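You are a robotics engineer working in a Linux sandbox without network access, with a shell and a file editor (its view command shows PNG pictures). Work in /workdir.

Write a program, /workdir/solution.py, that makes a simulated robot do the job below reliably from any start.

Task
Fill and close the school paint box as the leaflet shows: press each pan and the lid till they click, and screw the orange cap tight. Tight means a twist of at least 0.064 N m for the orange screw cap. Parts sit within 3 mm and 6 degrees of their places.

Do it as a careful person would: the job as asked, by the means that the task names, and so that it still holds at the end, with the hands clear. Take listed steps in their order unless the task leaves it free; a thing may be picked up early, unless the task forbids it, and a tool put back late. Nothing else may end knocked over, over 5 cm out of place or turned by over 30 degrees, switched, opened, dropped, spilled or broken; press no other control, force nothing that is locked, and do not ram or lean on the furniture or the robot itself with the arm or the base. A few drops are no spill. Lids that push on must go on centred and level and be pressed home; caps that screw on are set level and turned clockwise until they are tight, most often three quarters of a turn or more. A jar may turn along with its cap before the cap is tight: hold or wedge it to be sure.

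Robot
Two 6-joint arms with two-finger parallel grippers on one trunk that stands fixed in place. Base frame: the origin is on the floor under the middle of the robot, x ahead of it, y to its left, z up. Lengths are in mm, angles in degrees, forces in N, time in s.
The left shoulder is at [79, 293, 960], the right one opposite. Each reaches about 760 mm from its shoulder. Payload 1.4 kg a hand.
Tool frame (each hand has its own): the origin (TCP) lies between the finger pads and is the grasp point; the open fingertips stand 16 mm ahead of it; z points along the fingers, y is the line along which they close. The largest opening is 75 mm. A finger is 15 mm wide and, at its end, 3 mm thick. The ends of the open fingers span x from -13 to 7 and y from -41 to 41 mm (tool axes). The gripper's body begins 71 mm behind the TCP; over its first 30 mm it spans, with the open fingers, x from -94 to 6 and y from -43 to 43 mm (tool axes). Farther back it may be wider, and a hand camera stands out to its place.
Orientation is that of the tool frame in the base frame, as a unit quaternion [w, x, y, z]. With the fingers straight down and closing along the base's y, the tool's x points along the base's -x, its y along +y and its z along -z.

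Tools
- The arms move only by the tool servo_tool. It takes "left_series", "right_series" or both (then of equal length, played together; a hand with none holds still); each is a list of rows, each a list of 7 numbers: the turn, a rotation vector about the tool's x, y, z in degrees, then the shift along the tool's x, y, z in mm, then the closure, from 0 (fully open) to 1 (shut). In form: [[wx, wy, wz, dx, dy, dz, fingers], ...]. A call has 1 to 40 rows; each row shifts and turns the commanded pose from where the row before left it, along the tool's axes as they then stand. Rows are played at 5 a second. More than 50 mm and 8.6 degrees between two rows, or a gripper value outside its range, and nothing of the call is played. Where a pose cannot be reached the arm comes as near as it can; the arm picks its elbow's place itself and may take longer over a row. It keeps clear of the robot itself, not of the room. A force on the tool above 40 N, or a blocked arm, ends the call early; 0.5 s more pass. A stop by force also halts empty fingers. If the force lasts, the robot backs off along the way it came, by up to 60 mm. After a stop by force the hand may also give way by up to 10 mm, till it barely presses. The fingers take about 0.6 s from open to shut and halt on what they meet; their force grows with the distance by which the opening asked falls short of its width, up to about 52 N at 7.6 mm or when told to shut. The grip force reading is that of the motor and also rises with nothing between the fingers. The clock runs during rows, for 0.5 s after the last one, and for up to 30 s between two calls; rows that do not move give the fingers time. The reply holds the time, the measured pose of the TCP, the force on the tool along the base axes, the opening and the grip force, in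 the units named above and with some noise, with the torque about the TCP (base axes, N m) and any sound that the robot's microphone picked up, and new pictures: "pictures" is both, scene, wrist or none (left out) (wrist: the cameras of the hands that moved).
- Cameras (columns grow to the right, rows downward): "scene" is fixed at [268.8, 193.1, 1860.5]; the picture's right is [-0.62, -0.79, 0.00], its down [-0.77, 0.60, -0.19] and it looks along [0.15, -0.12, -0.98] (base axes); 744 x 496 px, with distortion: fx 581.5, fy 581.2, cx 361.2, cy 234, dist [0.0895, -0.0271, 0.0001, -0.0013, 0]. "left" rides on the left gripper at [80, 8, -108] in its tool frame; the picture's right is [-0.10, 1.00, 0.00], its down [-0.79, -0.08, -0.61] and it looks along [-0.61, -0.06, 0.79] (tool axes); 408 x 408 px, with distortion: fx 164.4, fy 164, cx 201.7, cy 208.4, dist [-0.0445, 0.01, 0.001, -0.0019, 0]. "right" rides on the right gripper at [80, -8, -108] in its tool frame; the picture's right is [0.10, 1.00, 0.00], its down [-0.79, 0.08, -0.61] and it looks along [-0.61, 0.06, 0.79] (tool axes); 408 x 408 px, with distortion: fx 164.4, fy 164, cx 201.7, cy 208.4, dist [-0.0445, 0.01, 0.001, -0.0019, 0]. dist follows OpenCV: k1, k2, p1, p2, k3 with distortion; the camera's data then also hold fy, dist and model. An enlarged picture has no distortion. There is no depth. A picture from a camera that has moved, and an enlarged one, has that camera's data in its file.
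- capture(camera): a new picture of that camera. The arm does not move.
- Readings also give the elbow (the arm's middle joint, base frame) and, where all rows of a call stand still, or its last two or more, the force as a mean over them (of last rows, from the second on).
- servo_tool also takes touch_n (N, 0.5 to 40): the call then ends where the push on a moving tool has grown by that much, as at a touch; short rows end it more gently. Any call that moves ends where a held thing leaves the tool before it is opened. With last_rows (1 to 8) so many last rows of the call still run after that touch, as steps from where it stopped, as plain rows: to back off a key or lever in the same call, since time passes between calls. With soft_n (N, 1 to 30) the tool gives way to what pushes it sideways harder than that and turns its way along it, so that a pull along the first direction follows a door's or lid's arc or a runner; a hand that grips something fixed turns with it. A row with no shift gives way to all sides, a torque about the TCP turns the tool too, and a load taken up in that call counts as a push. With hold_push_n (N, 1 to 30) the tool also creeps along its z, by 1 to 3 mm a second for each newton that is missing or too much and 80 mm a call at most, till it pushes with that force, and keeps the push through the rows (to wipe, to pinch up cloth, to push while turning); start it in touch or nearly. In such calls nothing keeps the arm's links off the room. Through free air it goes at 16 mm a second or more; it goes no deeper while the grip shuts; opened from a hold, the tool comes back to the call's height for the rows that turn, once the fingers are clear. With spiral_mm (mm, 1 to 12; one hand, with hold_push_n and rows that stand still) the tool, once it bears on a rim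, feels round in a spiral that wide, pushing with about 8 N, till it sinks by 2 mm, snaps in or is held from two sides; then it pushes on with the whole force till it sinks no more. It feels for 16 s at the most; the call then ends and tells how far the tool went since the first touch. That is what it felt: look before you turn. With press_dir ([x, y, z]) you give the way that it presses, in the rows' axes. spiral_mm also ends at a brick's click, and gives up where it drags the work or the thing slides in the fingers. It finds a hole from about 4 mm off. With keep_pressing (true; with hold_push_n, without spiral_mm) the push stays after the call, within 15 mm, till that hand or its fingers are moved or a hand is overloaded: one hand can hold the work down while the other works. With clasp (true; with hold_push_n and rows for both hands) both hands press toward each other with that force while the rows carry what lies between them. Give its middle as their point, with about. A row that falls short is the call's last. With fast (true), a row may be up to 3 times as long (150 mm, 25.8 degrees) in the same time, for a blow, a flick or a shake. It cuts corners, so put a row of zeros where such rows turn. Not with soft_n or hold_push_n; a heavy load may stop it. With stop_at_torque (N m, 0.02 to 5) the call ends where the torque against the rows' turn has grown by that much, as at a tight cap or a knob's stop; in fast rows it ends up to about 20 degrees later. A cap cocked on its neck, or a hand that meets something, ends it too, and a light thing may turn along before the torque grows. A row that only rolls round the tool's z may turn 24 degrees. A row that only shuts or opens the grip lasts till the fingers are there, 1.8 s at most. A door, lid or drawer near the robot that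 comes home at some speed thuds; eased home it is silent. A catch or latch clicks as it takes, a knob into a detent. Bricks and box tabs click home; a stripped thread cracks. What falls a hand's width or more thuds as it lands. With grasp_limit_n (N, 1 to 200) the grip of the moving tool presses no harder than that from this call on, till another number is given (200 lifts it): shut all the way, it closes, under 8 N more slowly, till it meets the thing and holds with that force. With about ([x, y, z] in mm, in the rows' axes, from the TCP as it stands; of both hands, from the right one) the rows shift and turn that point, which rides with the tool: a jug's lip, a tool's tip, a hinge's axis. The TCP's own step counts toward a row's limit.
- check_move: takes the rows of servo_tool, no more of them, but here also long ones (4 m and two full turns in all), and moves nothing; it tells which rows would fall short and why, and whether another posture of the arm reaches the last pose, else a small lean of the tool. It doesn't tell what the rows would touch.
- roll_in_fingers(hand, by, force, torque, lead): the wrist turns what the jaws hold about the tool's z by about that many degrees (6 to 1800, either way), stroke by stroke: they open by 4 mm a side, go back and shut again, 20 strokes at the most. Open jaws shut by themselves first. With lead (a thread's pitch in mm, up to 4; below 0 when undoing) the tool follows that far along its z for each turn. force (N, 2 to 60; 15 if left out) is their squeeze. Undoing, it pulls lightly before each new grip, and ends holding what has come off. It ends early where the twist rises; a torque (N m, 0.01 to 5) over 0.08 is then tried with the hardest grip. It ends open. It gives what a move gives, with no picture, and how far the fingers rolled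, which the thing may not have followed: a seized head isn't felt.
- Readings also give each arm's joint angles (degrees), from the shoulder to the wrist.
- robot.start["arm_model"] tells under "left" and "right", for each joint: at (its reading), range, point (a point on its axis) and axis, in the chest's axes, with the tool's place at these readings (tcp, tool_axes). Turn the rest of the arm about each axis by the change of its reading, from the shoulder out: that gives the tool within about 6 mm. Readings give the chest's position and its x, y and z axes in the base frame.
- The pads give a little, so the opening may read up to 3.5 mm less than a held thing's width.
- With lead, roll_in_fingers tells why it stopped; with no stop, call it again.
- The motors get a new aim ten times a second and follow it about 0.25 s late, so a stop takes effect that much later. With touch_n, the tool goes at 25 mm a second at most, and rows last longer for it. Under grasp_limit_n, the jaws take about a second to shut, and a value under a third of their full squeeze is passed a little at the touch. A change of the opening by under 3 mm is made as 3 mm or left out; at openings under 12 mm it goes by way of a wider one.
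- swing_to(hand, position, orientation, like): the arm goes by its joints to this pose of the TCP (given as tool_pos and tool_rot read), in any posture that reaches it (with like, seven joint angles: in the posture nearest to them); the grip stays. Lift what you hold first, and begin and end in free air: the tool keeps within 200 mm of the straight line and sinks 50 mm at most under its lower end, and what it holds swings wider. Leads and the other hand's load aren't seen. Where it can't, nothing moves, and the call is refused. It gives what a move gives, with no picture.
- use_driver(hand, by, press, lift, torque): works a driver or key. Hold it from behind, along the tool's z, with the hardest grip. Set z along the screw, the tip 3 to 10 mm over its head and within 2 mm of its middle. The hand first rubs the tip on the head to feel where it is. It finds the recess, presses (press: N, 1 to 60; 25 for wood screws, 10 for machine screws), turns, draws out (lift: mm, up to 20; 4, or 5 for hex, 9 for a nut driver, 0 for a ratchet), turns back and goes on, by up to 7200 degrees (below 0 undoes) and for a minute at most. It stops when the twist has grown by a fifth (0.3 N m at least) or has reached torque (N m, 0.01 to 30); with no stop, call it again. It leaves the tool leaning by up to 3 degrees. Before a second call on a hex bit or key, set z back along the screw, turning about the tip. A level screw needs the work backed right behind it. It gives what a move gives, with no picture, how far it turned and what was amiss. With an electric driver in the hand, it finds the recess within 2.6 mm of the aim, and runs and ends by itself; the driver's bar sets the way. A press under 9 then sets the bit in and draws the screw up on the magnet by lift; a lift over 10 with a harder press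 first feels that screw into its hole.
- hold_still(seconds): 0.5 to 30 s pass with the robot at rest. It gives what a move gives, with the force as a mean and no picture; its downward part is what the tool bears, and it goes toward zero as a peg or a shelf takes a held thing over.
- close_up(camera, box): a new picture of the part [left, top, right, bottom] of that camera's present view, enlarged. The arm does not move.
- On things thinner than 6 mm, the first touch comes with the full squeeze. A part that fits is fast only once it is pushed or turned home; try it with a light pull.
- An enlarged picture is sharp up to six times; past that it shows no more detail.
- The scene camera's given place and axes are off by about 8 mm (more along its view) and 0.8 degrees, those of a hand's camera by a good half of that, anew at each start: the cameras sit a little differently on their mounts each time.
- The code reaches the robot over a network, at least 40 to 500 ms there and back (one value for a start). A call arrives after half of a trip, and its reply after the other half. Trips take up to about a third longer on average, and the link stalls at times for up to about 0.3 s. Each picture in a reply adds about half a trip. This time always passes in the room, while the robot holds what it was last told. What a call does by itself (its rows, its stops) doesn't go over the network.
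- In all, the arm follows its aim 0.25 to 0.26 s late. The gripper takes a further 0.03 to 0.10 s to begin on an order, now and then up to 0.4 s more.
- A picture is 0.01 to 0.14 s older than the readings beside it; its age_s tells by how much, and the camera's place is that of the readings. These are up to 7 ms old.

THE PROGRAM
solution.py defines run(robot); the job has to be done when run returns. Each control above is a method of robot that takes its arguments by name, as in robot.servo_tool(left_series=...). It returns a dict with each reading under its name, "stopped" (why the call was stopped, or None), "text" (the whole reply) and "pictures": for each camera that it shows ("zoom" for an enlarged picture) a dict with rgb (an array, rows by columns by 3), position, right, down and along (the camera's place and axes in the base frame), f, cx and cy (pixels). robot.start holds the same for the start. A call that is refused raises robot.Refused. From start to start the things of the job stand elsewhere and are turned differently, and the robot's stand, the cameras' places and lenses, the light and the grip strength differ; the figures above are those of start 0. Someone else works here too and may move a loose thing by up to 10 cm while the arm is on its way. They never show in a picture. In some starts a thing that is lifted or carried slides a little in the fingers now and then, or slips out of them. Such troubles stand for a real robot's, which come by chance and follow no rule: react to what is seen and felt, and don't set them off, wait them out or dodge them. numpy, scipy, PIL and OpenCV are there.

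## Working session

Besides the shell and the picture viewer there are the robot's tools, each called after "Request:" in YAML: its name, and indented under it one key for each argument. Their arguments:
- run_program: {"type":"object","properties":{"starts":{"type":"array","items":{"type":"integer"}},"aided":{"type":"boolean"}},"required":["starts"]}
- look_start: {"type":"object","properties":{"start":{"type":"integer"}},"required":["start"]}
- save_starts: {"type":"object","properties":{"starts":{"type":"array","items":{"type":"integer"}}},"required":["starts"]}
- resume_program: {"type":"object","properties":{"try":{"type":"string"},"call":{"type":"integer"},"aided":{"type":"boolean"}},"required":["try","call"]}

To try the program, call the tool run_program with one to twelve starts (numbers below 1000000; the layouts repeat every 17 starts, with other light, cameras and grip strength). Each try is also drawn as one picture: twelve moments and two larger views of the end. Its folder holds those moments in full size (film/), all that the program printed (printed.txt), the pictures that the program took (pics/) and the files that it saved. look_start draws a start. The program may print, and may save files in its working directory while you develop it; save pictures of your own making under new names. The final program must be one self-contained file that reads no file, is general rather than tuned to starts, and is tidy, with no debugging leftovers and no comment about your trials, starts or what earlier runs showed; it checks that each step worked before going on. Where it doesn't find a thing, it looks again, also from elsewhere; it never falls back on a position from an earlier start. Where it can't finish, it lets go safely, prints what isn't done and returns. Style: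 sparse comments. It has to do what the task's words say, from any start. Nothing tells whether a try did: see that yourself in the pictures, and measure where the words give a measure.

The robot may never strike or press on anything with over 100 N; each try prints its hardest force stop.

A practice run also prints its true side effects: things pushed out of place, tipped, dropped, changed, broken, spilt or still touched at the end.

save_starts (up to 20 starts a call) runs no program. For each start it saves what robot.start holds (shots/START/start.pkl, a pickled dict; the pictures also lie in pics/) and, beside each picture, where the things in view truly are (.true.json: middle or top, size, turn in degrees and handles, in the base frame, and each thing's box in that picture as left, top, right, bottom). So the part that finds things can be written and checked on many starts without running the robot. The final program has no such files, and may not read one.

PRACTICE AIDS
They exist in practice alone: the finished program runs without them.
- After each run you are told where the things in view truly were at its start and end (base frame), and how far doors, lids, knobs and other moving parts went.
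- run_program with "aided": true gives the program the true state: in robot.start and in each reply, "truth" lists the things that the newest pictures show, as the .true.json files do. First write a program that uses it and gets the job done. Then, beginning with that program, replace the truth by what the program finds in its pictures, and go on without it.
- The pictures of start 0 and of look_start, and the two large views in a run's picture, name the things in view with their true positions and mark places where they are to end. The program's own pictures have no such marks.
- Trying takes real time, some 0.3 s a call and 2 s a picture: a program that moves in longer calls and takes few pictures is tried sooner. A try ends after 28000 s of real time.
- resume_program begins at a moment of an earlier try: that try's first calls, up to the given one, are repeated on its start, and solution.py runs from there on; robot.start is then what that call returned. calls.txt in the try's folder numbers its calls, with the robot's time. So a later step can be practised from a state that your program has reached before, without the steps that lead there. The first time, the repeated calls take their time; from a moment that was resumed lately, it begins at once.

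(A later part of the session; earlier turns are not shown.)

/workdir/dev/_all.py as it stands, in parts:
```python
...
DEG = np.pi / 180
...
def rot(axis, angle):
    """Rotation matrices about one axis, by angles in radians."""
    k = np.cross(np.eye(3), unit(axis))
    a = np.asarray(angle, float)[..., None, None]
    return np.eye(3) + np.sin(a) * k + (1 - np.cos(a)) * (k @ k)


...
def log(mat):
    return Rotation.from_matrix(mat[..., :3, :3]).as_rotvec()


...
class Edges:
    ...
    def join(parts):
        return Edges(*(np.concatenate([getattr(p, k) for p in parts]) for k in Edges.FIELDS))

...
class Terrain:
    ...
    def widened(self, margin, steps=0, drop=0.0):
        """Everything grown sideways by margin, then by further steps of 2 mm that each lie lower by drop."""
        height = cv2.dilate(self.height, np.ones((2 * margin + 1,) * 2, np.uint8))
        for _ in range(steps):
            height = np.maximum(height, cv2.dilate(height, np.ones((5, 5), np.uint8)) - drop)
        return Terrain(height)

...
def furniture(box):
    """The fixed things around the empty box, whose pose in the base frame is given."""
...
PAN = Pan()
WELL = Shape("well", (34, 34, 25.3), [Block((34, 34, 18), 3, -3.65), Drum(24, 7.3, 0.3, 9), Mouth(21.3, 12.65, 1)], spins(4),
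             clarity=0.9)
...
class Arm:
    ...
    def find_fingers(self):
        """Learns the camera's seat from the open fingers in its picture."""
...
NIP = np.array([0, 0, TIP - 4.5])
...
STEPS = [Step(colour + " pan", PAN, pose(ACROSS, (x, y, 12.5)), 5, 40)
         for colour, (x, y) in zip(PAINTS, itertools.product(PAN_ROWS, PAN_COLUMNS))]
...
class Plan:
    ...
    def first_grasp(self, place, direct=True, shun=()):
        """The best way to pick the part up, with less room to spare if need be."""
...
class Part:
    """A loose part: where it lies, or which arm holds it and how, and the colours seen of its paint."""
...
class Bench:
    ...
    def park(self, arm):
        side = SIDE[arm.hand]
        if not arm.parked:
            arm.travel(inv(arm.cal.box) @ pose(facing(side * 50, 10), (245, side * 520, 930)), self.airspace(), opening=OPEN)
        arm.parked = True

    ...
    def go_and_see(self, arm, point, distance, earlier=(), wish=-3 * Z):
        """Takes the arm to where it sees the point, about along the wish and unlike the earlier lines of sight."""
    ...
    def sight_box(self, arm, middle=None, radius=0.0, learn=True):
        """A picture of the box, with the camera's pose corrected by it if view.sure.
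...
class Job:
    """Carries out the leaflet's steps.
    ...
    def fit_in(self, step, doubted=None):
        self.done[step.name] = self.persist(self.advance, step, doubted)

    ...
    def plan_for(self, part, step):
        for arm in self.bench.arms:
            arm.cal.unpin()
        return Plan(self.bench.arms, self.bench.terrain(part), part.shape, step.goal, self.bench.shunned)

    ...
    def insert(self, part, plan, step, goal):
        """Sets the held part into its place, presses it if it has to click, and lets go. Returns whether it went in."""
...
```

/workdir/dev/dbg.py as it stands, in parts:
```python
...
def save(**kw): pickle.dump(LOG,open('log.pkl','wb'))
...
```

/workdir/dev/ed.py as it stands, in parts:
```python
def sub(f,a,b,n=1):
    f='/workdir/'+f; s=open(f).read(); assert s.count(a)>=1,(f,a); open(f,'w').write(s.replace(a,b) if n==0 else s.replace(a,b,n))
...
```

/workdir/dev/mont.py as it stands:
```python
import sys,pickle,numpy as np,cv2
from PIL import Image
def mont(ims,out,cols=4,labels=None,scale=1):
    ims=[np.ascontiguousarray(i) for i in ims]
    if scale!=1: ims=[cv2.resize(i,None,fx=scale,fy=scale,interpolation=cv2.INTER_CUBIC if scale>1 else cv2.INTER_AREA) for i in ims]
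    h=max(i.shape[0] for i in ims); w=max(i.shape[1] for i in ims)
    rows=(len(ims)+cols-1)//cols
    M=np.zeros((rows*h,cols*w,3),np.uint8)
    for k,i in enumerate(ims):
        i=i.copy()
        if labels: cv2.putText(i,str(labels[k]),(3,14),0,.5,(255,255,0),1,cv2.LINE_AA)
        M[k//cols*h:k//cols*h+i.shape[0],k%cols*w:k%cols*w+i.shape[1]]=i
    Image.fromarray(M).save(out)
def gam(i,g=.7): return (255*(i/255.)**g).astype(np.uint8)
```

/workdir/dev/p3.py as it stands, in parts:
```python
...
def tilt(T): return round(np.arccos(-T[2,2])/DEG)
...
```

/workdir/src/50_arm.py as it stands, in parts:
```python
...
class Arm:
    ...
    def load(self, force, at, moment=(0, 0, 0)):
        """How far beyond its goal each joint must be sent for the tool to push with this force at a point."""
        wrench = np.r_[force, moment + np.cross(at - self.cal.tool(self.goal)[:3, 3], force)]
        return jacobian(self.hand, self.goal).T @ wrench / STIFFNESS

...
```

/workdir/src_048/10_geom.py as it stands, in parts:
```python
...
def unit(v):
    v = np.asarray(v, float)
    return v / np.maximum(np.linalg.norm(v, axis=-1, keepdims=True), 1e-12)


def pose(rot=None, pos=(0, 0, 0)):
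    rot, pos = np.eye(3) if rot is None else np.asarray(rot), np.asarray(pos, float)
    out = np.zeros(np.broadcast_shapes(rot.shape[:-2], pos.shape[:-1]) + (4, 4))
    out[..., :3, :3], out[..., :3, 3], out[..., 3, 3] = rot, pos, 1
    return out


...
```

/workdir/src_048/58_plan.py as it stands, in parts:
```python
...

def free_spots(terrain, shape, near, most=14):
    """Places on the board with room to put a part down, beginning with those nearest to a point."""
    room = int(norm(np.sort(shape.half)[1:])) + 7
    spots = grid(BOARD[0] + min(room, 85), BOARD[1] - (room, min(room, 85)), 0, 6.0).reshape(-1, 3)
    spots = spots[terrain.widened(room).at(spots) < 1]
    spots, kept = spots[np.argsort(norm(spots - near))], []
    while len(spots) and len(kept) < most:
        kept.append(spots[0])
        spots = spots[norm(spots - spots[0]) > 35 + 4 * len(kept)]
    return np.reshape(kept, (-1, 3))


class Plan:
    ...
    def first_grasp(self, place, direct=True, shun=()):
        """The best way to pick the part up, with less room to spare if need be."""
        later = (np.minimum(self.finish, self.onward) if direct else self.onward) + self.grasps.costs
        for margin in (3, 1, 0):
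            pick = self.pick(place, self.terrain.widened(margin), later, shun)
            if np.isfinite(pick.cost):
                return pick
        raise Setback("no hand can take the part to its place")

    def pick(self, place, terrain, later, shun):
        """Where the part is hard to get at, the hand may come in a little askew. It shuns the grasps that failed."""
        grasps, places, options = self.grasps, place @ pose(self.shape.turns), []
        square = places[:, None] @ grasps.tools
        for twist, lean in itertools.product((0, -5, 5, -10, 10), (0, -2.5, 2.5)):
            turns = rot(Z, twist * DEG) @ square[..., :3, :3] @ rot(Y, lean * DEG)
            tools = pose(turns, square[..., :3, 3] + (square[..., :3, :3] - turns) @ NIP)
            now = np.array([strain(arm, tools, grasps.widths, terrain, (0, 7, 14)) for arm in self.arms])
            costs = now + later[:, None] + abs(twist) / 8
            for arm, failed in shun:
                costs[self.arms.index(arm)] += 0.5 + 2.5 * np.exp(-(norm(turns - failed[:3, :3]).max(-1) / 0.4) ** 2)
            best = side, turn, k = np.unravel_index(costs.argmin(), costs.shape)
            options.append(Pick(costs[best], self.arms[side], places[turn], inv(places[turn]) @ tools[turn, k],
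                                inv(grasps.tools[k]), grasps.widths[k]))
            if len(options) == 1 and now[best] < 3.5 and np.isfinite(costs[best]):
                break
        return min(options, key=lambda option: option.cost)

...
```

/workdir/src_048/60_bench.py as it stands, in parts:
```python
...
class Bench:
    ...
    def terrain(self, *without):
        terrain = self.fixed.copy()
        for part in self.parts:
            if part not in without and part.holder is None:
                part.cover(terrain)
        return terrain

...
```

```bash
cd /workdir; awk -F'[[|]' -v a=1076 -v b=1225 '$2>=a && $2<=b' runs/050_start320/trace.txt | grep -v 'slid' | cut -c1-230; sed -n 1,141p src/50_arm.py
```

```text
[1076|214] ===== pink pan cpu 42 [184, 177]
[1076|214] plan right at [ -38.2 -321.     8.5] w 22.0 tilt 45 cost 8.9 g [-0.   8.1 14.5] askew 0 margin 44
[1085|215]    track find<take 0.97 76 [-1.3 -0.6 -0.  -0.2  1.  -0.2] open 35.8
[1090|216]    track find<take 0.87 65 [ 0.2  1.1 -0.1  0.3 -0.2  0.3] open 35.8
[1092|217]    track find<take 0.68 76 [ 1.9 -1.5 -0.8 -0.8  0.5 -0.1] open 35.8
[1097|218]    hold take 0.82 29 1 [-0.2 -0.2  0.6 -0.  -0.2 -0. ] open 20.8
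[1097|218]  taken 20.8 paint [89. 55. 71.]
[1097|218]  bring insert [ 42.  -16.   41.5] tilt 45 up [0. 0. 1.]
[1101|219]    hold bring 0.8 46 1 [ 3.2 -0.2  2.   0.5 13.2  0.5] open 20.8
[1101|220]    box r True 0.9 540 [ 0.2  0.2  0.2 -0.   0.   0. ]
[1101|220] **  inserted pink pan False [ -81.7 -304.7   -4.3    0.1    0.3  -32.2]
[1101|220]  bring put_down [-129.   -65.    35.4] tilt 43 up [-0.   0.3  1. ]
[1106|221]    hold bring 0.59 45 2 [ 0.   0.  -0.   0.1  0.   0. ] open 20.8
[1114|221]   let_go 38.0 [-0.6 -0.9  2.3] [-6.  8.  1.] at [-132.4  -64.4   23.1] yaw 1 w 20.8
[1121|221]  look_again pan [-126.3  -64.6   11.4]
[1130|223]   identify [-126.3  -64.6    6. ] ('pan', 0.98, array([-125.6,  -64.1,    8.5]), 0)
[1130|223] plan left at [-125.6  -64.1    8.5] w 22.0 tilt 37 cost 7.0 g [ 0.   7.  15.5] askew 0 margin 47
[1140|224]    track find<take 0.92 76 [ 0.8 -0.1  0.1 -0.2  0.   0. ] open 36.2
[1145|225]    track find<take 0.8 76 [ 0.3  0.1  0.  -0.  -0.1 -0. ] open 36.2
[1147|226]    track find<take 0.6 76 [ 0.6  0.1 -0.   0.   0.4  0.1] open 36.2
[1152|227]    hold take 0.65 29 1 [-0.5  0.   0.5  0.1  0.2 -0.1] open 20.8
[1152|227]  taken 20.8 paint [90. 54. 69.]
[1152|227]  bring insert [ 42.  -16.   41.5] tilt 38 up [0. 0. 1.]
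[1155|228]    hold bring 0.63 29 2 [-0.2 -0.   0.4 -0.  -0.1 -0. ] open 20.8
[1155|229]    box l True 0.83 537 [ 0.3  0.1 -0.   0.1  0.1  0. ]
[1161|230]    hold offset 0.78 29 3 [ 0.8  0.2 -1.1  0.  -0.1  0.1] open 20.8
[1161|231]    box l True 0.87 331 [ 0.6  0.7 -0.1  0.1  0.   0.1]
[1161|231]   offset line_up [-0.1  0.2 -3.7  0.3  0.4 -0.1] F [-0.4 -0.1  0.8]
[1166|232]    hold offset 0.67 29 4 [ 0.3  0.1 -0.5 -0.   0.   0.1] open 20.8
[1166|233]    box l True 0.87 318 [-0.1 -0.  -0.  -0.   0.   0. ]
[1166|233]   offset line_up [ 1.6 -0.2 -0.1 -0.1 -0.2  0.4] F [0.1 0.6 0.9]
[1170|234]    hold offset 0.78 29 4 [ 0.1  0.  -0.1 -0.  -0.   0.1] open 20.8
[1170|235]    box l True 0.86 317 [-0.1 -0.5  0.2  0.  -0.  -0. ]
[1170|235]   offset line_up [ 0.7 -0.2  1.4 -0.1 -0.2  0. ] F [-1.3  1.5  0.2]
[1174|236]    hold offset 0.81 29 4 [ 0.1  0.  -0.3 -0.1 -0.1  0. ] open 20.8
[1174|237]    box l True 0.87 316 [ 0.2  0.2  0.1 -0.  -0.   0. ]
[1174|237]   offset line_up [ 1.  -0.4  1.2 -0.2 -0.2 -0.1] F [-0.7 -0.4 -0.3]
[1181|238]    hold offset 0.77 19 4 [ 0.1  0.  -0.2  0.  -0.2 -0.1] open 20.8
[1181|239]    box l True 0.85 316 [-0.1  0.5 -0.5 -0.   0.1  0. ]
[1181|239]   offset feel_in [-0.3  0.2 -1.4  0.   0.5  0. ] F [-0.2  0.1  2. ]
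[1188|239]   !! left ['follow', 'press', 'insert'] ['stops so far: 1', 'stopped in row 3 (left hand): the arm was blocked (hand on something outside); the commanded pose is now the measured one']
[1190|239]   pressed clicks 4 [-2.3 -0.3 21.1] [16. 12.  1.]
[1190|239]   let_go 25.5 [-2.3 -0.3 21.1] [16. 12.  1.] at [ 31.7 -17.9  17.6] yaw 0 w 20.8
[1193|239] **   !! left ['grip', 'let_go', 'release'] ["left hand out of reach, approached as far as the arm can: row 1 (row 1: the arm can't take that pose from this posture; short by 0.0 mm and 3.0 degrees)", 'stops so far: 1']
[1197|239]  inserted pink pan True [0. 0. 0. 0. 0. 0.]
[1197|239] **  poke pink pan
[1201|239] **   !! left ['follow', 'travel', 'poke'] ['stops so far: 1', 'stopped in row 6 (left hand): the held thing left the tool; the commanded pose is now the measured one']
[1208|239]    waited ['sight_box', 'poke']
[1208|240]    box l True 0.79 523 [ 1.6 -8.3  4.2  0.1  0.1 -5.7]
[1220|240]   !! left ['follow', 'press', 'poke'] ['heard: snap', 'stops so far: 1']
[1220|240]   pressed clicks 5 [ 0.5 -1.2 13.5] [-3.  1.  1.]
[1224|240] ===== purple pan cpu 45 [184, 177]
[1224|240] plan right at [-186.1 -383.1   -4.2] w 22.0 tilt 38 cost 8.4 g [ 0.   7.  15.5] askew 0 margin 8


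# ---------------------------------------------------------------- one arm

STIFFNESS = np.array([80e3, 80e3, 80e3, 10e3, 10e3, 10e3])  # N mm per radian
MOST_LAG = 8.8 * DEG  # a joint that lags its command by much more counts as blocked
JOINT_LOW, JOINT_HIGH = np.array([[-100, -25, 25, -76, -75, -113], [100, 100, 160, 76, 75, 113]]) * DEG
# An elbow command past straight would draw the hand back. DRAW_IN bends it with the wrist kept on its line.
STRAIGHTEST, DRAW_IN = 19 * DEG, np.array([0, -0.5, 1, -0.5, 0, 0])
# The corners of the gripper's body and of its camera, and how far each has to stay from the middle of the trunk.
BULK = np.r_[corners((-96, -46, -105), (8, 46, -66)), corners((80, -20, -124), (101, 20, -99))]
KEEP_OFF = np.repeat((175.0, 152.0), 8)


def camera_pose(pic):
    axes = Rotation.from_matrix(np.transpose([pic["right"], pic["down"], pic["along"]]))
    return pose(axes.as_matrix(), pic["position"])


def between(a, b, shares):
    step, shares = gap(a, b), np.asarray(shares)[:, None]
    return pose(Rotation.from_rotvec(shares * step[3:]).as_matrix() @ a[:3, :3], a[:3, 3] + shares * step[:3])


def rows_between(hand, a, b):
    """The fewest rows that lead straight from one joint command to another."""
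    for n in itertools.count(1):
        qs = np.linspace(a, b, n + 1)
        tools = chain(hand, qs)[0]
        steps = inv(tools[:-1]) @ tools[1:]
        shifts, turns = steps[:, :3, 3], log(steps) / DEG
        if norm(shifts).max() < 49 and norm(turns).max() < 8.5:
            return list(zip(qs[1:], np.c_[turns, shifts]))


class Arm:
    """Moves and looks with one arm. Poses given to it are true ones, in the box's frame.

    To the shared list clicks it adds 1 for each catch that it hears take, and -1 for each that lets go.
    """

    def __init__(self, robot, hand, box, clicks):
        self.robot, self.hand, self.clicks = robot, hand, clicks
        self.note(robot.start)
        self.aim, self.asked = self.q, self.opening
        self.goal, self.trim, self.adrift, self.parked = self.q, np.zeros(6), True, False
        self.cal = Calibration(hand, box, inv(self.read) @ camera_pose(robot.start["pictures"][hand]))

    def note(self, reply):
        w, x, y, z = reply[self.hand + "_tool_rot"]
        self.read = pose(Rotation.from_quat([x, y, z, w]).as_matrix(), reply[self.hand + "_tool_pos"])
        self.q = joints(self.hand, self.read)[0]
        self.opening = reply[self.hand + "_gripper_width"]
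        self.reply = reply
        self.listen(reply)

    def listen(self, reply):
        heard = " ".join(line for line in reply["text"].splitlines() if line.startswith("heard"))
        self.clicks += [1 if sound == "snap" else -1 for sound, _ in itertools.groupby(re.findall("snap|pop", heard))]

    def clicked_since(self, count):
        return self.clicks[count:][-1:] == [1]

    @property
    def tool(self):
        return self.cal.tool(self.q)

    def room(self, tool):
        """Joint readings for tool poses, and the margin to the arm's limits (mm or degrees; below 0: out of reach)."""
        q, spare = self.cal.joints(tool)
        bulk = apply(chain(self.hand, q)[0], BULK)[..., :2]
        trunk = (norm(np.maximum(abs(bulk) - (0, 260), 0)) - KEEP_OFF).min(-1)
        return q, np.min([np.minimum(q - JOINT_LOW, JOINT_HIGH - q).min(-1) / DEG, spare, trunk], 0)

    def play(self, qs, opening=None, may_stop=False, **options):
        """Runs through these joint commands, one a row. If it may stop, returns why it did, or None."""
        self.asked = self.asked if opening is None else opening
        closure = float(np.clip(1 - self.asked / OPEN, 0, 1))
        qs = [q + max(STRAIGHTEST - q[2], 0) * DRAW_IN for q in qs]
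        path = [row for a, b in zip([self.aim, *qs], qs) for row in rows_between(self.hand, a, b)]
        for part in batches(path, 40):
            rows = [[*step.round(5).tolist(), closure] for _, step in part]
            self.note(self.robot.servo_tool(**{self.hand + "_series": rows}, **options))
            self.aim = part[-1][0]
            misses = np.array(re.findall(r"short by ([\d.]+) mm and ([\d.]+) deg", self.reply["text"]), float)
            self.adrift |= misses.size > 0
            stop = self.reply["stopped"] or ("out of reach" if (misses > 6).any() else None)
            if stop:
                self.aim, self.goal, self.trim, self.adrift = self.q, self.q, np.zeros(6), True
                if may_stop:
                    return stop
                raise Setback(stop)
        return None

    def anchor(self):
        """Sets the commanded pose outright: at the start and after a stop it is known only roughly."""
        x, y, z, w = Rotation.from_matrix(self.read[:3, :3]).as_quat().tolist()
        with contextlib.suppress(self.robot.Refused):
            reply = self.robot.swing_to(hand=self.hand, position=self.read[:3, 3].tolist(), orientation=[w, x, y, z],
                                        like=self.reply[self.hand + "_joint angles"])
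            self.aim, self.goal, self.trim, self.adrift = self.q, self.q, np.zeros(6), False
            self.note(reply)

    def follow(self, qs, opening=None, rest=1, **options):
        self.goal = qs[-1]
        return self.play(np.r_[qs, [qs[-1]] * rest].reshape(-1, 6) + self.trim if rest else qs + self.trim,
                         opening, **options)

    def line(self, start, end, pace):
        step = gap(start, end)
        n = int(max(norm(step[:3]) / pace, norm(step[3:]) / (7 * DEG))) + 1
        return self.cal.joints(between(start, end, np.arange(1, n + 1) / n))[0]

    def slide(self, *tools, pace=20, **options):
        """Goes straight from pose to pose, by pace mm a row."""
        stops = (self.cal.tool(self.goal),) + tools
        return self.follow(np.concatenate([self.line(a, b, pace) for a, b in zip(stops, stops[1:])]), **options)

    def settle(self, within=0.7, tries=3):
        """Makes up for what the soft joints fall short of their goal."""
        before = np.inf
        for _ in range(tries):
            distance, angle = norm(gap(self.tool, self.cal.tool(self.goal)).reshape(2, 3))
            if distance < within and angle < 0.8 * DEG:
                break
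            if distance > max(18, before - 4):
                self.goal, self.trim = self.q, np.zeros(6)
                raise Setback("something holds the arm up")
            self.trim, before = self.trim + min(0.8, 14 / distance) * (self.goal - self.q), distance
            self.follow([self.goal])

    def nudge(self, step):
        """Adds a small step to all commands that follow."""
        tool = self.cal.tool(self.goal)
        self.trim = self.trim + self.cal.joints(moved(tool, step))[0] - self.cal.joints(tool)[0]

    def load(self, force, at, moment=(0, 0, 0)):
        """How far beyond its goal each joint must be sent for the tool to push with this force at a point."""
        wrench = np.r_[force, moment + np.cross(at - self.cal.tool(self.goal)[:3, 3], force)]
        return jacobian(self.hand, self.goal).T @ wrench / STIFFNESS
```

```bash
cd /workdir; cat > /tmp/q.py <<'E'
import pickle,sys,numpy as np
L=pickle.load(open('runs/050_start320/log.pkl','rb'))
print(type(L),len(L)); 
e=L[5]; print(type(e), e.keys() if hasattr(e,'keys') else [type(x) for x in e])
E
python /tmp/q.py; cat dev/dbg.py | head -50; awk '$2>=1181 && $2<=1209' runs/050_start320/calls.txt; sed -n 185,260p src/50_arm.py
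```

```text
<class 'list'> 682
<class 'dict'> dict_keys(['tag', 'jpg', 'bgr', 'f', 'centre', 'cam', 'tool', 'opening', 'hand', 'q', 'time', 'truth', 'uv', 'share', 'ok', 'learn', 'fcam', 'info'])
import pickle,time,inspect as _insp,traceback
np.set_printoptions(precision=1,suppress=True,linewidth=200)
LOG=[]; OUT=open('trace.txt','w',buffering=1); JOB=[None]; CALLS=[0]; BRIEF=[]
def dg(s): return np.r_[s[:3],s[3:]/DEG]
def now(): return max(a.reply['time'] for a in JOB[0].bench.arms) if JOB[0] else 0
def P(*a): print(f'[{now():.0f}|{len(LOG)-1}]',*a,file=OUT)
def B(*a): P('**',*a); BRIEF.append((f'[{now():.0f}] '+' '.join(map(str,a)))[:700 if 'Error' in str(a) else 110])
def tl(T): return round(np.arccos(np.clip(-T[2,2],-1,1))/DEG)
def wrap(owner,name,before=None,after=None):
    f=getattr(owner,name) if not isinstance(owner,dict) else owner[name]
    def g(*a,**k):
        if before: before(*a,**k)
        r=f(*a,**k)
        if after: after(r,*a,**k)
        return r
    if isinstance(owner,dict): owner[name]=g
    else: setattr(owner,name,g)
def callers():
    f=_insp.currentframe(); o=[]
    while f:
        if f.f_code.co_name not in('g','callers','<lambda>','_look','_play','_sb'): o.append(f.f_code.co_name)
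        f=f.f_back
    return o
def _v(r,self,pic,cam): self.jpg=cv2.imencode('.jpg',pic['rgb'][...,::-1],[1,95,cv2.IMWRITE_JPEG_SAMPLING_FACTOR,cv2.IMWRITE_JPEG_SAMPLING_FACTOR_444])[1]
wrap(View,'__init__',after=_v)
def _look(v,self,*a,**k):
    v.log=dict(tag='<'.join(callers()[:2]),jpg=v.jpg,bgr=True,f=v.f,centre=v.centre,cam=v.cam,tool=v.tool,opening=v.opening,hand=self.hand,q=v.q,time=self.reply['time'],truth=self.truth); LOG.append(v.log)
wrap(Arm,'look',after=_look)
def _track(f,shape,v,place,*a,**k):
    if 'check_hold' in v.log['tag']: P('   slid?',round(f.share,2),f.count,dg(gap(place,f.pose))); return
    v.log.update(uv=v.pixels(shape.edges(v,f.pose).placed(f.pose).points)[0].astype('f4'),share=f.share,shape=shape.name,start=place,pose=f.pose,fcam=v.cam)
    P('   track',v.log['tag'],round(f.share,2),f.count,dg(gap(place,f.pose)),'open',v.opening)
wrap(globals(),'track',after=_track)
def _ch0(s,part,*a): part.was=part.hold
def _ch(r,s,part,*a):
    v=s.views[-1]; m=unhidden(part.shape,s.bench.terrain(),True); f=Fit(m,[v],part.hold,sigmas(.001,.001),(.7,))
    v.log.update(uv=v.pixels(m(v,part.hold).placed(part.hold).points)[0].astype('f4'),share=f.share,shape=part.shape.name,start=part.was,pose=part.hold,first=part.first_hold,fcam=v.cam)
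    P('   hold',v.log['tag'][11:],round(f.share,2),f.count,len(s.views),dg(gap(part.was,part.hold)),'open',v.opening)
wrap(Job,'check_hold',before=_ch0,after=_ch)
TRUTH={}
def _listen(r,s,reply):
    for t in reply.get('truth') or []: TRUTH[t['name']]=t
    s.truth=reply.get('truth')
wrap(Arm,'listen',after=_listen)
FITS=[]
wrap(Fit,'__init__',after=lambda r,s,*a,**k:FITS.append(s))
def _box(ok,self,v,edges,learn=True):
    v.fit=max(FITS,key=lambda f:f.support)
    v.log.update(uv=v.pixels(edges.points)[0].astype('f4'),share=v.fit.share,ok=ok,learn=learn,fcam=v.cam,info=v.fit.info)
    P('   box',self.hand[0],ok,round(v.fit.share,2),v.fit.count,dg(gap(np.eye(4),v.fit.pose)))
684 1181.3 s close_up
685 1182.0 s close_up
686 1183.9 s servo_tool
687 1185.6 s servo_tool
688 1187.7 s servo_tool
689 1189.8 s servo_tool
690 1191.3 s servo_tool
691 1193.0 s servo_tool
692 1194.3 s servo_tool
693 1195.6 s servo_tool
694 1197.2 s servo_tool
695 1198.3 s swing_to
696 1201.2 s servo_tool
697 1202.9 s servo_tool
698 1204.1 s swing_to
699 1205.8 s servo_tool
700 1206.2 s close_up
701 1208.3 s hold_still
702 1208.7 s close_up

    def box_around(self, points, margin):
        """The square in the camera's picture that holds the points."""
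        lens = self.robot.start["pictures"][self.hand]
        local = apply(inv(self.cal.camera(self.q)), np.reshape(points, (-1, 3)))
        depth = np.maximum(local[:, 2:], 20)
        flat = np.clip(local[:, :2] / depth, -1.5, 1.5)
        uv = flat * (1 + lens["dist"][0] * (flat ** 2).sum(1, keepdims=True)) * lens["f"] + (lens["cx"], lens["cy"])
        pad = margin * lens["f"] / depth * (1 + (flat ** 2).sum(1, keepdims=True))
        low, high = np.clip((uv - pad).min(0), 0, 408), np.clip((uv + pad).max(0), 0, 408)
        half = np.clip((high - low).max() / 2, 34, 204)
        middle = np.clip((low + high) / 2, half, 408 - half)
        return [int(edge) for edge in np.r_[middle - half, middle + half]]

    def look(self, points, margin):
        """An enlarged picture that holds the points. If the arm is still swinging, it is taken again."""
        for last in (False, False, True):
            reply = self.robot.close_up(camera=self.hand, box=self.box_around(points, margin))
            self.listen(reply)
            pic = reply["pictures"]["zoom"]
            read = camera_pose(pic) @ inv(self.cal.seat)
            if last or norm(gap(self.read, read)[:3]) < 1.5:
                break
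            self.note(self.robot.hold_still(seconds=1.0))
        q = joints(self.hand, read)[0]
        view = View(pic, self.cal.camera(q))
        view.q, view.arm, view.tool, view.opening = q, self, self.cal.tool(q), self.opening
        view.block_fingers(view.tool, self.opening)
        return view

    def travel(self, tool, terrain, carried=None, opening=None, above=35.0):
        """Goes to a pose in free air. An empty hand that is stopped on the way rises and sets out once more."""
        self.cal.unpin()
        for last in (carried is not None, True):
            if self.adrift:
                self.anchor()
            self.trim = np.zeros(6)
            if not self.follow(self.route(tool, terrain, carried, opening, above), opening, may_stop=not last):
                return
            self.slide(moved(self.tool, (25, 0, 50)), may_stop=True)

    def route(self, tool, terrain, carried, opening, above):
        """The way by the joints to a pose, with the shoulder raised to stay above everything."""
        end = self.cal.joints(tool)[0]
        rough = self.cal.tool(self.goal + np.linspace(0, 1, 30)[:, None] * (end - self.goal))
        steps = gap(rough[:-1], rough[1:])
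        n = int(np.maximum(norm(steps[:, :3]) / 40, norm(steps[:, 3:]) / (8 * DEG)).sum()) + 2
        qs = self.goal + np.linspace(0, 1, n + 1)[:, None] * (end - self.goal)
        points = hand_points(max(self.asked, opening or 0))
        points = points if carried is None else np.r_[points, carried]
        swept = apply(self.cal.tool(qs), points)
        clear = terrain.clearance(swept)
        way = np.r_[0, np.cumsum(norm(np.diff(swept, axis=0)).max(1))]
        wanted = np.minimum(above, np.minimum(clear[0] + 0.5 * way, clear[-1] + 0.5 * (way[-1] - way)))
        lift = np.maximum(wanted - clear, 0)
        lift[1:-1] = np.maximum(lift, 0.6 * ndimage.maximum_filter1d(lift, 3))[1:-1]
        qs[:, 1] -= lift / np.maximum(norm(chain(self.hand, qs)[0][:, :2, 3] - arm_root(self.hand)[:2]) - 60, 120)
        return qs[1:]

    def vantages(self, target, distance, terrain, slant=20.0, above=25.0):
        """Tool poses that see the target slant degrees off the fingers' direction, their lines of sight and costs."""
        yaw, tilt = np.meshgrid(np.arange(-135, 136, 15), np.arange(-30, 46, 7.5))
        turns = facing(yaw.ravel(), tilt.ravel())
        spot = self.cal.seat[:3, 3] + distance * (rot(Y, -slant * DEG) @ Z)
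        tools = pose(turns, target - turns @ spot)
        q, margin = self.room(tools)
        good = (margin > 0) & (terrain.clearance(apply(tools, hand_points(self.asked))) > above)
        sight = unit(target - (tools @ self.cal.seat)[:, :3, 3])
        return tools[good], sight[good], abs(q - self.goal).max(-1)[good] / (300 * DEG) + 1.2 * np.exp(-margin[good] / 10)

    def find_fingers(self):
        """Learns the camera's seat from the open fingers in its picture."""
        mount = self.cal.mount()
        view = self.look(apply(self.tool, finger_sections(OPEN)[:, :3].reshape(-1, 3)), 6)
        view.cam, view.clear[2:-2, 2:-2] = mount, 1
        shift = carry_over(view.eye, np.zeros(3))
```

```bash
cd /workdir; cat dev/z9.py | head -70; sed -n 1,135p src/60_bench.py; sed -n 50,200p dev/dbg.py | tail -32; grep -n "def rot" -A8 src/10_geom.py; awk '$2>=1254 && $2<=1265' runs/050_start342/calls.txt
```

```text
from lib import *
class R:
    Refused=KeyError
    def __init__(s): s.start=load('shots/4/start.pkl')
r=R(); j=Job(r); a=j.bench.arms[0]
def servo(**k):
    rows=np.array(k['left_series']); assert len(rows)<=40 and norm(rows[:,3:6]).max()<50
    for w in rows: r.T=r.T@pose(exp(w[:3]*DEG),w[3:6])
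    x,y,z,w=Rotation.from_matrix(r.T[:3,:3]).as_quat(); return dict(r.start,left_tool_pos=r.T[:3,3],left_tool_rot=[w,x,y,z],stopped=None,text='')
r.T=a.read; r.servo_tool=servo; r.swing_to=lambda **k:dict(r.start,stopped=None,text='')
a.travel(pose(facing(0,0),(0,0,50)),j.bench.airspace()); print(a.tool[:3,3]); a.dip(8); a.dip(0,11); print(a.tool[:3,3]); a.cal.pin(a.q,moved(a.cal.camera(a.q),(3,0,0,0,.02,0))); print(a.tool[:3,3],a.cal.joints(a.tool)[0]-a.q)
a.touch_down(); print(a.tool[:3,3],a.press(0*X,(7,13)),a.room(a.tool)[1])
p=Part(PAN,pose(None,(-100,-200,7.5))); j.bench.parts=[p]; t=time.time(); pl=j.plan_for(p,STEPS[0]); print(time.time()-t,pl.first_grasp(p.pose,True,[(a,a.tool)]).cost,is_in_place(p.pose,STEPS[0]),[is_in_place(s.goal,s) for s in STEPS[11:]])


# ---------------------------------------------------------------- the bench and what is on it

IN_FRONT = (500.0, 40.0, 752.0)  # the middle of the table area in which the box is looked for


class Part:
    """A loose part: where it lies, or which arm holds it and how, and the colours seen of its paint."""

    def __init__(self, shape, place):
        self.shape, self.pose = shape, place
        self.holder, self.width, self.home, self.paints = None, 0.0, False, []
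        self.hold, self.first_hold, self.taken_hold = None, None, None

    @property
    def spot(self):
        return self.pose[:3, 3]

    @property
    def shortfall(self):
        """How much narrower than the part the opening of the hand that holds it is."""
        return self.width * (1 - self.shape.squash) - self.holder.opening

    def cover(self, terrain):
        for hull in self.shape.hulls:
            terrain.add(apply(self.pose, hull))

    @property
    def paint(self):
        return np.median(self.paints, 0)

    @property
    def looks_white(self):
        return bool(self.paints) and min(PAINTS, key=lambda name: paint_distance(self.paint, PAINTS[name])) == "white"

    def unlikeness(self, other):
        return paint_distance(self.paint, other.paint) if self.paints and other.paints else 0.1

    def note_paint(self, view, place):
        paint = paint_seen(view, place) if self.shape is PAN and place[2, 2] > 0.7 else None
        if paint is not None:
            self.paints.append(paint)


class Bench:
    """Both arms, and what is known of the things in front of them."""

    def __init__(self, robot):
        self.robot, self.parts, self.clicks = robot, [], []
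        self.arms = [Arm(robot, hand, pose(None, IN_FRONT), self.clicks) for hand in HANDS]
        self.fixed = furniture(pose(None, IN_FRONT))
        self.shunned = Terrain()  # where nothing is to be put down
        self.surveyed = False

    def terrain(self, *without):
        terrain = self.fixed.copy()
        for part in self.parts:
            if part not in without and part.holder is None:
                part.cover(terrain)
        return terrain

    def airspace(self):
        """The terrain with room to spare, raised everywhere while the place of some part is unknown."""
        terrain, missing = self.terrain().widened(10), self.missing()
        return Terrain(np.maximum(terrain.height, 30 if self.surveyed and LID not in missing else 60)) if missing else terrain

    def sight_blockers(self, part):
        """The terrain that can hide a part: the lid is clear."""
        return self.terrain(part, *(other for other in self.parts if other.shape is LID))

    def held(self):
        return next((part for part in self.parts if part.holder), None)

    def missing(self):
        have = collections.Counter(part.shape for part in self.parts)
        return list((collections.Counter(step.shape for step in STEPS) - have).elements())

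    def park(self, arm):
        side = SIDE[arm.hand]
        if not arm.parked:
            arm.travel(inv(arm.cal.box) @ pose(facing(side * 50, 10), (245, side * 520, 930)), self.airspace(), opening=OPEN)
        arm.parked = True

    def use(self, arm):
        for other in self.arms:
            if other is not arm:
                self.park(other)
        arm.parked = False
        return arm

    def nearest_arm(self, point):
        return self.arms[int(apply(self.arms[0].cal.box, [point])[0, 1] < 0)]

    def go_and_see(self, arm, point, distance, earlier=(), wish=-3 * Z):
        """Takes the arm to where it sees the point, about along the wish and unlike the earlier lines of sight."""
        terrain, options = self.airspace(), []
        for scale, slant in itertools.product((1, 1.3, 1.7), (20, 5)):
            tools, sight, cost = arm.vantages(point, scale * distance, terrain, slant)
            cost += 1.2 * (scale - 1) - sight @ wish + (slant < 20) * 0.1
            for before in earlier:
                cost += 2 * np.exp(-(norm(sight - before) / 0.4) ** 2)
            options += zip(cost, tools, sight)
        if not options:
            raise Failure("there is no place to look from")
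        _, tool, sight = min(options, key=lambda option: option[0])
        with contextlib.suppress(Setback):
            self.use(arm).travel(tool, terrain, opening=OPEN)
        return sight

    def landmarks(self, view):
        """The edges of the box and of the pans that have clicked into it, as far as no part hides them."""
        pans = [part for part in self.parts if part.home and part.shape is PAN]
        frames = BOX_EDGES
        for pan in pans:
            frames = frames[(abs(frames.points - pan.spot)[:, :2] > np.divide(PAN_SLOT, 2) + 0.5).any(1)]
        cakes = [PAN.edges(view, pan.pose).placed(pan.pose) for pan in pans]
        edges = Edges.join([frames] + [cake[cake.points[:, 2] > 17.5][::2] for cake in cakes])
        for part in self.parts:
            place = view.tool @ part.hold if part.holder is view.arm else part.pose
            if norm(place[:2, 3]) < 220:
                edges = edges[~part.shape.hides(place, view.eye, edges.points + 0.7 * unit(view.eye - edges.points))]
        return edges

    def sight_box(self, arm, middle=None, radius=0.0, learn=True):
        """A picture of the box, with the camera's pose corrected by it if view.sure.

        A picture of just a part of it also pins the arm's calibration there.
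        """
        view = arm.look(corners((-62, -110, 10), (62, 110, 10)), 5) if middle is None else arm.look(middle, radius)
        view.sure = arm.find_box(view, self.landmarks(view), learn)
        if view.sure and middle is not None:
            arm.cal.pin(view.q, view.cam)
        return view

wrap(Arm,'let_go',before=lambda a,o,*x:P('  let_go',o,*FM(a),'at',a.tool[:3,3],'yaw',round(np.arctan2(-a.tool[0,1],a.tool[1,1])/DEG),'w',a.opening))
wrap(Bench,'look_again',before=lambda s,part:P(' look_again',part.shape.name,part.spot))
wrap(Bench,'scan',before=lambda s,pts,*a:P(' scan',len(pts),[x.name for x in s.missing()]))
wrap(Job,'stroke_for',after=lambda r,s,cap,*a:P(' stroke',r[0].hand,len(r[1]),tl(r[1][0]),r[1][0][:3,3]))
wrap(Job,'turn_cap',after=lambda r,s,a,*x:P('  turned',r,a.opening,*FM(a)))
def _sb(self,*a): Exception.__init__(self,*a); B('SETBACK',STEP[0],str(a[0])[:60],*callers()[1:4])
Setback.__init__=_sb
def save(**kw): pickle.dump(LOG,open('log.pkl','wb'))
_co=Job.carry_out
def _co2(s):
    try: _co(s)
    except (Failure,Setback): raise
    except Exception: B(traceback.format_exc()[-700:]); raise
Job.carry_out=_co2
_run=run
def run(robot):
    try: _run(robot)
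    except Exception: B(traceback.format_exc()[-700:])
    finally:
        save(); print('\n'.join(BRIEF[:8])); print('done',len(JOB[0].done),'cpu',round(time.process_time()),'clicks',sum(JOB[0].bench.clicks),'mem',MEM())
def _sv(r,b):
    if not hasattr(b,'dumped'):
        b.dumped=1; pickle.dump(dict(parts=[(p.shape.name,p.pose,p.paints) for p in b.parts],cal=[(a.cal.box,a.cal.seat,a.cal.values) for a in b.arms]),open('parts.pkl','wb'))
wrap(Bench,'survey',after=_sv)
wrap(Job,'has_stayed',after=lambda r,s,part,step,struck:(P if r else B)(' stayed',step.name,r,struck))
def _fl(f,shape,views,point,on_box):
    P('  fit_long',shape.name,point,f and (round(f.share,2),f.pose[:3,3],180-tl(f.pose)))
wrap(globals(),'fit_long',after=_fl)
WAITS=[0]
def _hs(r,self,reply):
    if 'mean force' in reply['text'] and callers()[1:2]==['look']: WAITS[0]+=1; P('   waited',callers()[2:4])
wrap(Arm,'note',after=_hs)
17:def rot(axis, angle):
18-    """Rotation matrices about one axis, by angles in radians."""
19-    k = np.cross(np.eye(3), unit(axis))
20-    a = np.asarray(angle, float)[..., None, None]
21-    return np.eye(3) + np.sin(a) * k + (1 - np.cos(a)) * (k @ k)
22-
23-
24-def exp(vec):
25-    return cv2.Rodrigues(np.asarray(vec, float))[0]
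1017 1254.0 s close_up
1018 1255.6 s servo_tool
1019 1257.0 s servo_tool
1020 1257.1 s close_up
1021 1257.3 s close_up
1022 1259.6 s servo_tool
1023 1259.7 s close_up
1024 1260.3 s close_up
1025 1263.4 s servo_tool
1026 1263.5 s close_up
1027 1263.7 s close_up
```

```bash
cd /workdir; cp -r src src_050; sed -n 135,175p src/60_bench.py; cat dev/build.py; cat > /tmp/e.py <<'E'
import sys; sys.path.insert(0,'dev')
from ed import *
sub('src/58_plan.py','''def free_spots(''','''def levelled(tools):
    """The tool poses rolled about the nip till the fingers close level. They right a part that lies a little tilted."""
    closing = tools[..., :3, 1]
    roll = unit(np.cross(Z, closing) + 1e-9) * np.arcsin(np.clip(closing[..., 2:], -0.5, 0.5))
    turns = Rotation.from_rotvec(roll.reshape(-1, 3)).as_matrix().reshape(*roll.shape, 3) @ tools[..., :3, :3]
    return pose(turns, tools[..., :3, 3] + (tools[..., :3, :3] - turns) @ NIP)


def free_spots(''')
sub('src/58_plan.py','''        """The best way to pick the part up, with less room to spare if need be."""''','''        """The best way to pick the part up: if need be with less room to spare, or heedless of its tilt."""''')
sub('src/58_plan.py','''        for margin in (3, 1, 0):
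            pick = self.pick(place, self.terrain.widened(margin), later, shun)''','''        for level, margin in itertools.product((False, True), (3, 1, 0)):
            pick = self.pick(place, self.terrain.widened(margin), later, shun, level)''')
sub('src/58_plan.py','''    def pick(self, place, terrain, later, shun):''','''    def pick(self, place, terrain, later, shun, level):''')
sub('src/58_plan.py','''        square = places[:, None] @ grasps.tools
''','''        square = levelled(places[:, None] @ grasps.tools) if level else places[:, None] @ grasps.tools
''')
E
python /tmp/e.py; grep -n "def unit" -A4 src/10_geom.py; grep -n "^NIP" src/*.py; cat dev/lib.py | head -20
```

```text
    def landmarks_seen(self, view):
        """Those landmarks that show in a view, and those that should but do not."""
        edges, _, _, strength = find_steps(view, self.landmarks(view), 0.7)
        return edges[strength > 3.5 * view.grain], edges[strength <= 3.5 * view.grain]

    def covered_spots(self, view):
        """Points in the box where something unknown hides the landmarks, each with a score."""
        lost = self.landmarks_seen(view)[1].points
        near = norm(lost[:, None] - lost) < 18
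        return [(some.sum() / 30, view.on_plane(view.pixels(lost[some].mean(0))[0], 20)) for some in near]

    def locate_box(self):
        earlier = []
        for arm, shift in zip(self.arms * 3, (0, 0, 150, -150, 300, -300)):
            earlier.append(self.go_and_see(arm, shift * Y, 380, earlier))
            wide = arm.look(shift * Y, 260)
            for guess in box_guesses(wide, 200 + abs(shift), 3.0):
                close = arm.look(apply(guess, corners((-62, -110, 10), (62, 110, 10))), 25)
                fit = Fit(lambda *_: BOX_EDGES, [close], guess, sigmas(15, 4), (10, 8, 6, 4, 2, 1, 1))
                if fit.share > 0.75 and fit.support > 100:
                    box = pose(None, IN_FRONT + fit.pose[:3, 3] * (1, 1, 0))
                    for each in self.arms:
                        each.cal.box = box
                    self.fixed = furniture(box)
                    return
        raise Failure("the box was not found")

    def start_up(self):
        for arm in self.arms:
            self.park(arm)
            arm.find_fingers()
        self.locate_box()
        for arm in self.arms:
            earlier = []
            for distance in (260, 200, 380, 200, 260):
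                earlier.append(self.go_and_see(arm, 0 * X, distance, earlier))
                self.sight_box(arm)
            if len(arm.cal.sightings) < 3:
                raise Failure(f"the {arm.hand} camera does not make out the box")

import glob,sys
s=''.join(open(f).read() for f in sorted(glob.glob('/workdir/src/[0-9]*.py')))
for f in sys.argv[1:]: s+='\n\n'+open(f).read()
open('/workdir/solution.py','w').write(s); compile(s,'solution.py','exec'); print(len(s.split('\n')),'lines')
5:def unit(v):
6-    v = np.asarray(v, float)
7-    return v / np.maximum(np.linalg.norm(v, axis=-1, keepdims=True), 1e-12)
8-
9-
src/55_grasp.py:7:NIP = np.array([0, 0, TIP - 4.5])
import pickle,glob,sys,time,os
sys.path.insert(0,'/workdir/dev')
from mont import *
exec(compile(''.join(open(f).read() for f in sorted(glob.glob('/workdir/src/[0-9]*.py'))),'/workdir/dev/_all.py','exec'))
open('/workdir/dev/_all.py','w').write(''.join(open(f).read() for f in sorted(glob.glob('/workdir/src/[0-9]*.py'))))
np.set_printoptions(precision=2,suppress=True,linewidth=200)
def rtool(r,h):
    q=r[h+'_tool_rot']; return pose(Rotation.from_quat([*q[1:],q[0]]).as_matrix(),r[h+'_tool_pos'])
def pcam(p):
    return pose(Rotation.from_matrix(np.array([p['right'],p['down'],p['along']]).T).as_matrix(),p['position'])
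def load(p): return pickle.load(open(p,'rb'))
def draw(view,edges,scale=2,col=(255,0,0),im=None,g=.7):
    if im is None:
        im=gam(view.rgb.clip(0,255),g); im[view.clear<.5]=(im[view.clear<.5]*.7+[0,30,0]).astype('u1')
        im=cv2.resize(im,None,fx=scale,fy=scale,interpolation=cv2.INTER_CUBIC)
    if edges is not None:
      pts=edges.points if hasattr(edges,'points') else edges
      for u in view.pixels(pts)[0]:
        if abs(u).max()<5000: cv2.circle(im,tuple((((u+.5)*scale-.5)*16).round().astype(int).tolist()),16,col,-1,cv2.LINE_AA,4)
    return im
```

```bash
cd /workdir; cat > dev/z10.py <<'E'
from lib import *
class R:
    Refused=KeyError
    def __init__(s): s.start=load('shots/4/start.pkl')
j=Job(R()); d=load('runs/050_start342/parts.pkl'); b=j.bench
for a,c in zip(b.arms,d['cal']): a.cal.box,a.cal.seat,a.cal.values=c
b.fixed=furniture(d['cal'][0][0])
b.parts=[Part(PAN,s.goal) for s in STEPS[:12]]
for T in [pose(rot(X,-19*DEG)@rot(Z,3*DEG),(38.8,-83.8,22)),pose(rot(X,19*DEG),(38.8,-92,22)),pose(rot(X,19*DEG),(38.8,-83.8,22)),pose(rot(Y,19*DEG),(35,-88,22)),pose(rot(Y,-19*DEG),(43,-88,22))]:
    w=Part(WELL,T); t=time.time(); pl=j.plan_for(w,STEPS[12])
    later=np.minimum(pl.finish,pl.onward)+pl.grasps.costs
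    print(T[:3,2],[round(pl.pick(T,pl.terrain.widened(m),later,(),l).cost,1) for l in (0,1) for m in (3,1,0)],round(time.time()-t,1))
    p=pl.first_grasp(T); print('   ',p.arm.hand,(p.place@p.grasp)[:3,1],(p.place@p.grasp)[:3,2],(p.place@p.grasp)[:3,3])
E
python dev/z10.py
cat > dev/res342.py <<'E'

def run(robot):
    class Proxy:
        def __getattr__(s,k): return getattr(robot,k)
    r=Proxy(); st=dict(robot.hold_still(seconds=0.5)); st['pictures']={}
    for cam in ('scene','left','right'): st['pictures'].update(robot.capture(camera=cam)['pictures'])
    r.start=st
    job=Job(r); b=job.bench
    d=pickle.load(open('/workdir/runs/050_start342/parts.pkl','rb')) if 0 else pickle.loads(BLOB)
    for a in b.arms: a.cal.box=d['cal'][0][0]; a.asked=a.opening
    b.fixed=furniture(d['cal'][0][0])
    b.parts=[Part(PAN,s.goal) for s in STEPS[:12]]
    for p,s in zip(b.parts,STEPS): p.home=True; job.done[s.name]=p
    w=Part(WELL,pose(rot(X,-19*DEG),(38.8,-83.8,22))); b.parts.append(w)
    sh={s.shape.name:s.shape for s in STEPS}
    b.parts+=[Part(sh[n],T) for n,T,_ in d['parts'] if n not in('pan','well')]
    b.surveyed=True
    try:
        for arm in b.arms: b.park(arm); arm.find_fingers()
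        for arm in b.arms:
            earlier=[]
            for distance in (260,200,380,200):
                earlier.append(b.go_and_see(arm,0*X,distance,earlier)); b.sight_box(arm)
        job.fit_in(STEPS[12],w)
        print('well home',w.home)
        for arm in b.arms: b.park(arm)
    except Exception: print(traceback.format_exc()[-900:])
    save(); print('\n'.join(BRIEF[:8]))
E
python - <<'E'
b=open('/workdir/runs/050_start342/parts.pkl','rb').read()
open('/workdir/dev/blob.py','w').write('BLOB='+repr(b)+'\n')
E
python dev/build.py dev/dbg.py dev/blob.py dev/res342.py
```

```text
[0.   0.33 0.95] [np.float64(inf), np.float64(13.0), np.float64(12.9), np.float64(11.4), np.float64(9.9), np.float64(9.5)] 2.3
    right [-0.05  0.94 -0.33] [ 0.74 -0.18 -0.65] [ 30.33 -80.11  34.08]
[ 0.   -0.33  0.95] [np.float64(inf), np.float64(12.0), np.float64(12.0), np.float64(8.8), np.float64(8.8), np.float64(8.8)] 2.2
    right [0.   0.95 0.33] [ 0.57  0.27 -0.77] [ 32.2  -96.65  35.49]
[ 0.   -0.33  0.95] [np.float64(inf), np.float64(inf), np.float64(inf), np.float64(9.5), np.float64(8.8), np.float64(8.7)] 2.1
    right [-0.  1.  0.] [ 0.71  0.   -0.71] [ 30.67 -85.38  34.72]
[0.33 0.   0.95] [np.float64(14.5), np.float64(14.3), np.float64(14.3), np.float64(14.5), np.float64(14.3), np.float64(14.3)] 0.6
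    right [0. 1. 0.] [ 0.66  0.   -0.75] [ 27.57 -88.    31.01]
[-0.33  0.    0.95] [np.float64(9.3), np.float64(9.3), np.float64(9.3), np.float64(9.3), np.float64(9.3), np.float64(9.3)] 0.6
    right [0. 1. 0.] [ 0.83  0.   -0.55] [ 31.83 -88.    32.93]
2550 lines
```

```bash
cd /workdir; sed -i 's/rot(X,-19\*DEG)/rot(X,19*DEG)/' dev/res342.py; python dev/build.py dev/dbg.py dev/blob.py dev/res342.py
```

```text
2550 lines
```

Request:
resume_program:
  try: "050_start342"
  call: 1027

```text
start 342: the program ran to its end; ended at 1423 s after 136 calls; force stops 0; side effects: none; picture: runs/051_start342/film.png
truly, at the start (base frame, mm): paint brush middle [501.0, 320.0, 764.0], turned -90.0 degrees; yellow dabber middle [499.0, 447.0, 761.0], turned 114.0 degrees; green eraser middle [424.0, 358.0, 759.0], turned 86.0 degrees; square water well middle [444.0, 259.0, 764.0], turned -54.0 degrees; white paint pan middle [565.0, -373.0, 759.0], turned -141.0 degrees; yellow paint pan middle [671.0, -213.0, 759.0], turned -154.0 degrees; orange paint pan middle [649.0, -387.0, 754.0], turned 2.0 degrees; red paint pan middle [648.0, -145.0, 759.0], turned -33.0 degrees; pink paint pan middle [670.0, -323.0, 759.0], turned -52.0 degrees; purple paint pan middle [438.0, -254.0, 759.0], turned -29.0 degrees; blue paint pan middle [441.0, -172.0, 759.0], turned -18.0 degrees; teal paint pan middle [579.0, -294.0, 759.0], turned 16.0 degrees; green paint pan middle [391.0, -308.0, 747.0], turned -121.0 degrees; brown paint pan middle [506.0, -224.0, 759.0], turned -131.0 degrees; grey paint pan middle [388.0, -211.0, 747.0], turned 32.0 degrees; black paint pan middle [449.0, -382.0, 756.0], turned -42.0 degrees
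truly, at the end (base frame, mm): paint brush middle [501.0, 320.0, 764.0], turned -90.0 degrees; yellow dabber middle [499.0, 447.0, 761.0], turned 114.0 degrees; green eraser middle [424.0, 358.0, 759.0], turned 85.0 degrees; square water well middle [614.0, -49.0, 768.0], turned -180.0 degrees; white paint pan middle [617.0, 135.0, 764.0], turned -90.0 degrees; yellow paint pan middle [617.0, 107.0, 764.0], turned -91.0 degrees; orange paint pan middle [617.0, 79.0, 764.0], turned 90.0 degrees; red paint pan middle [617.0, 51.0, 764.0], turned -90.0 degrees; pink paint pan middle [617.0, 23.0, 764.0], turned -90.0 degrees; purple paint pan middle [617.0, -5.0, 764.0], turned -90.0 degrees; blue paint pan middle [561.0, 135.0, 764.0], turned 90.0 degrees; teal paint pan middle [562.0, 107.0, 763.0], turned 90.0 degrees; green paint pan middle [561.0, 79.0, 764.0], turned -90.0 degrees; brown paint pan middle [561.0, 51.0, 764.0], turned -90.0 degrees; grey paint pan middle [561.0, 23.0, 764.0], turned 90.0 degrees; black paint pan middle [561.0, -5.0, 764.0], turned 90.0 degrees
well home True
[1364] SETBACK water well the part may not be in its place transfer advance persist
```

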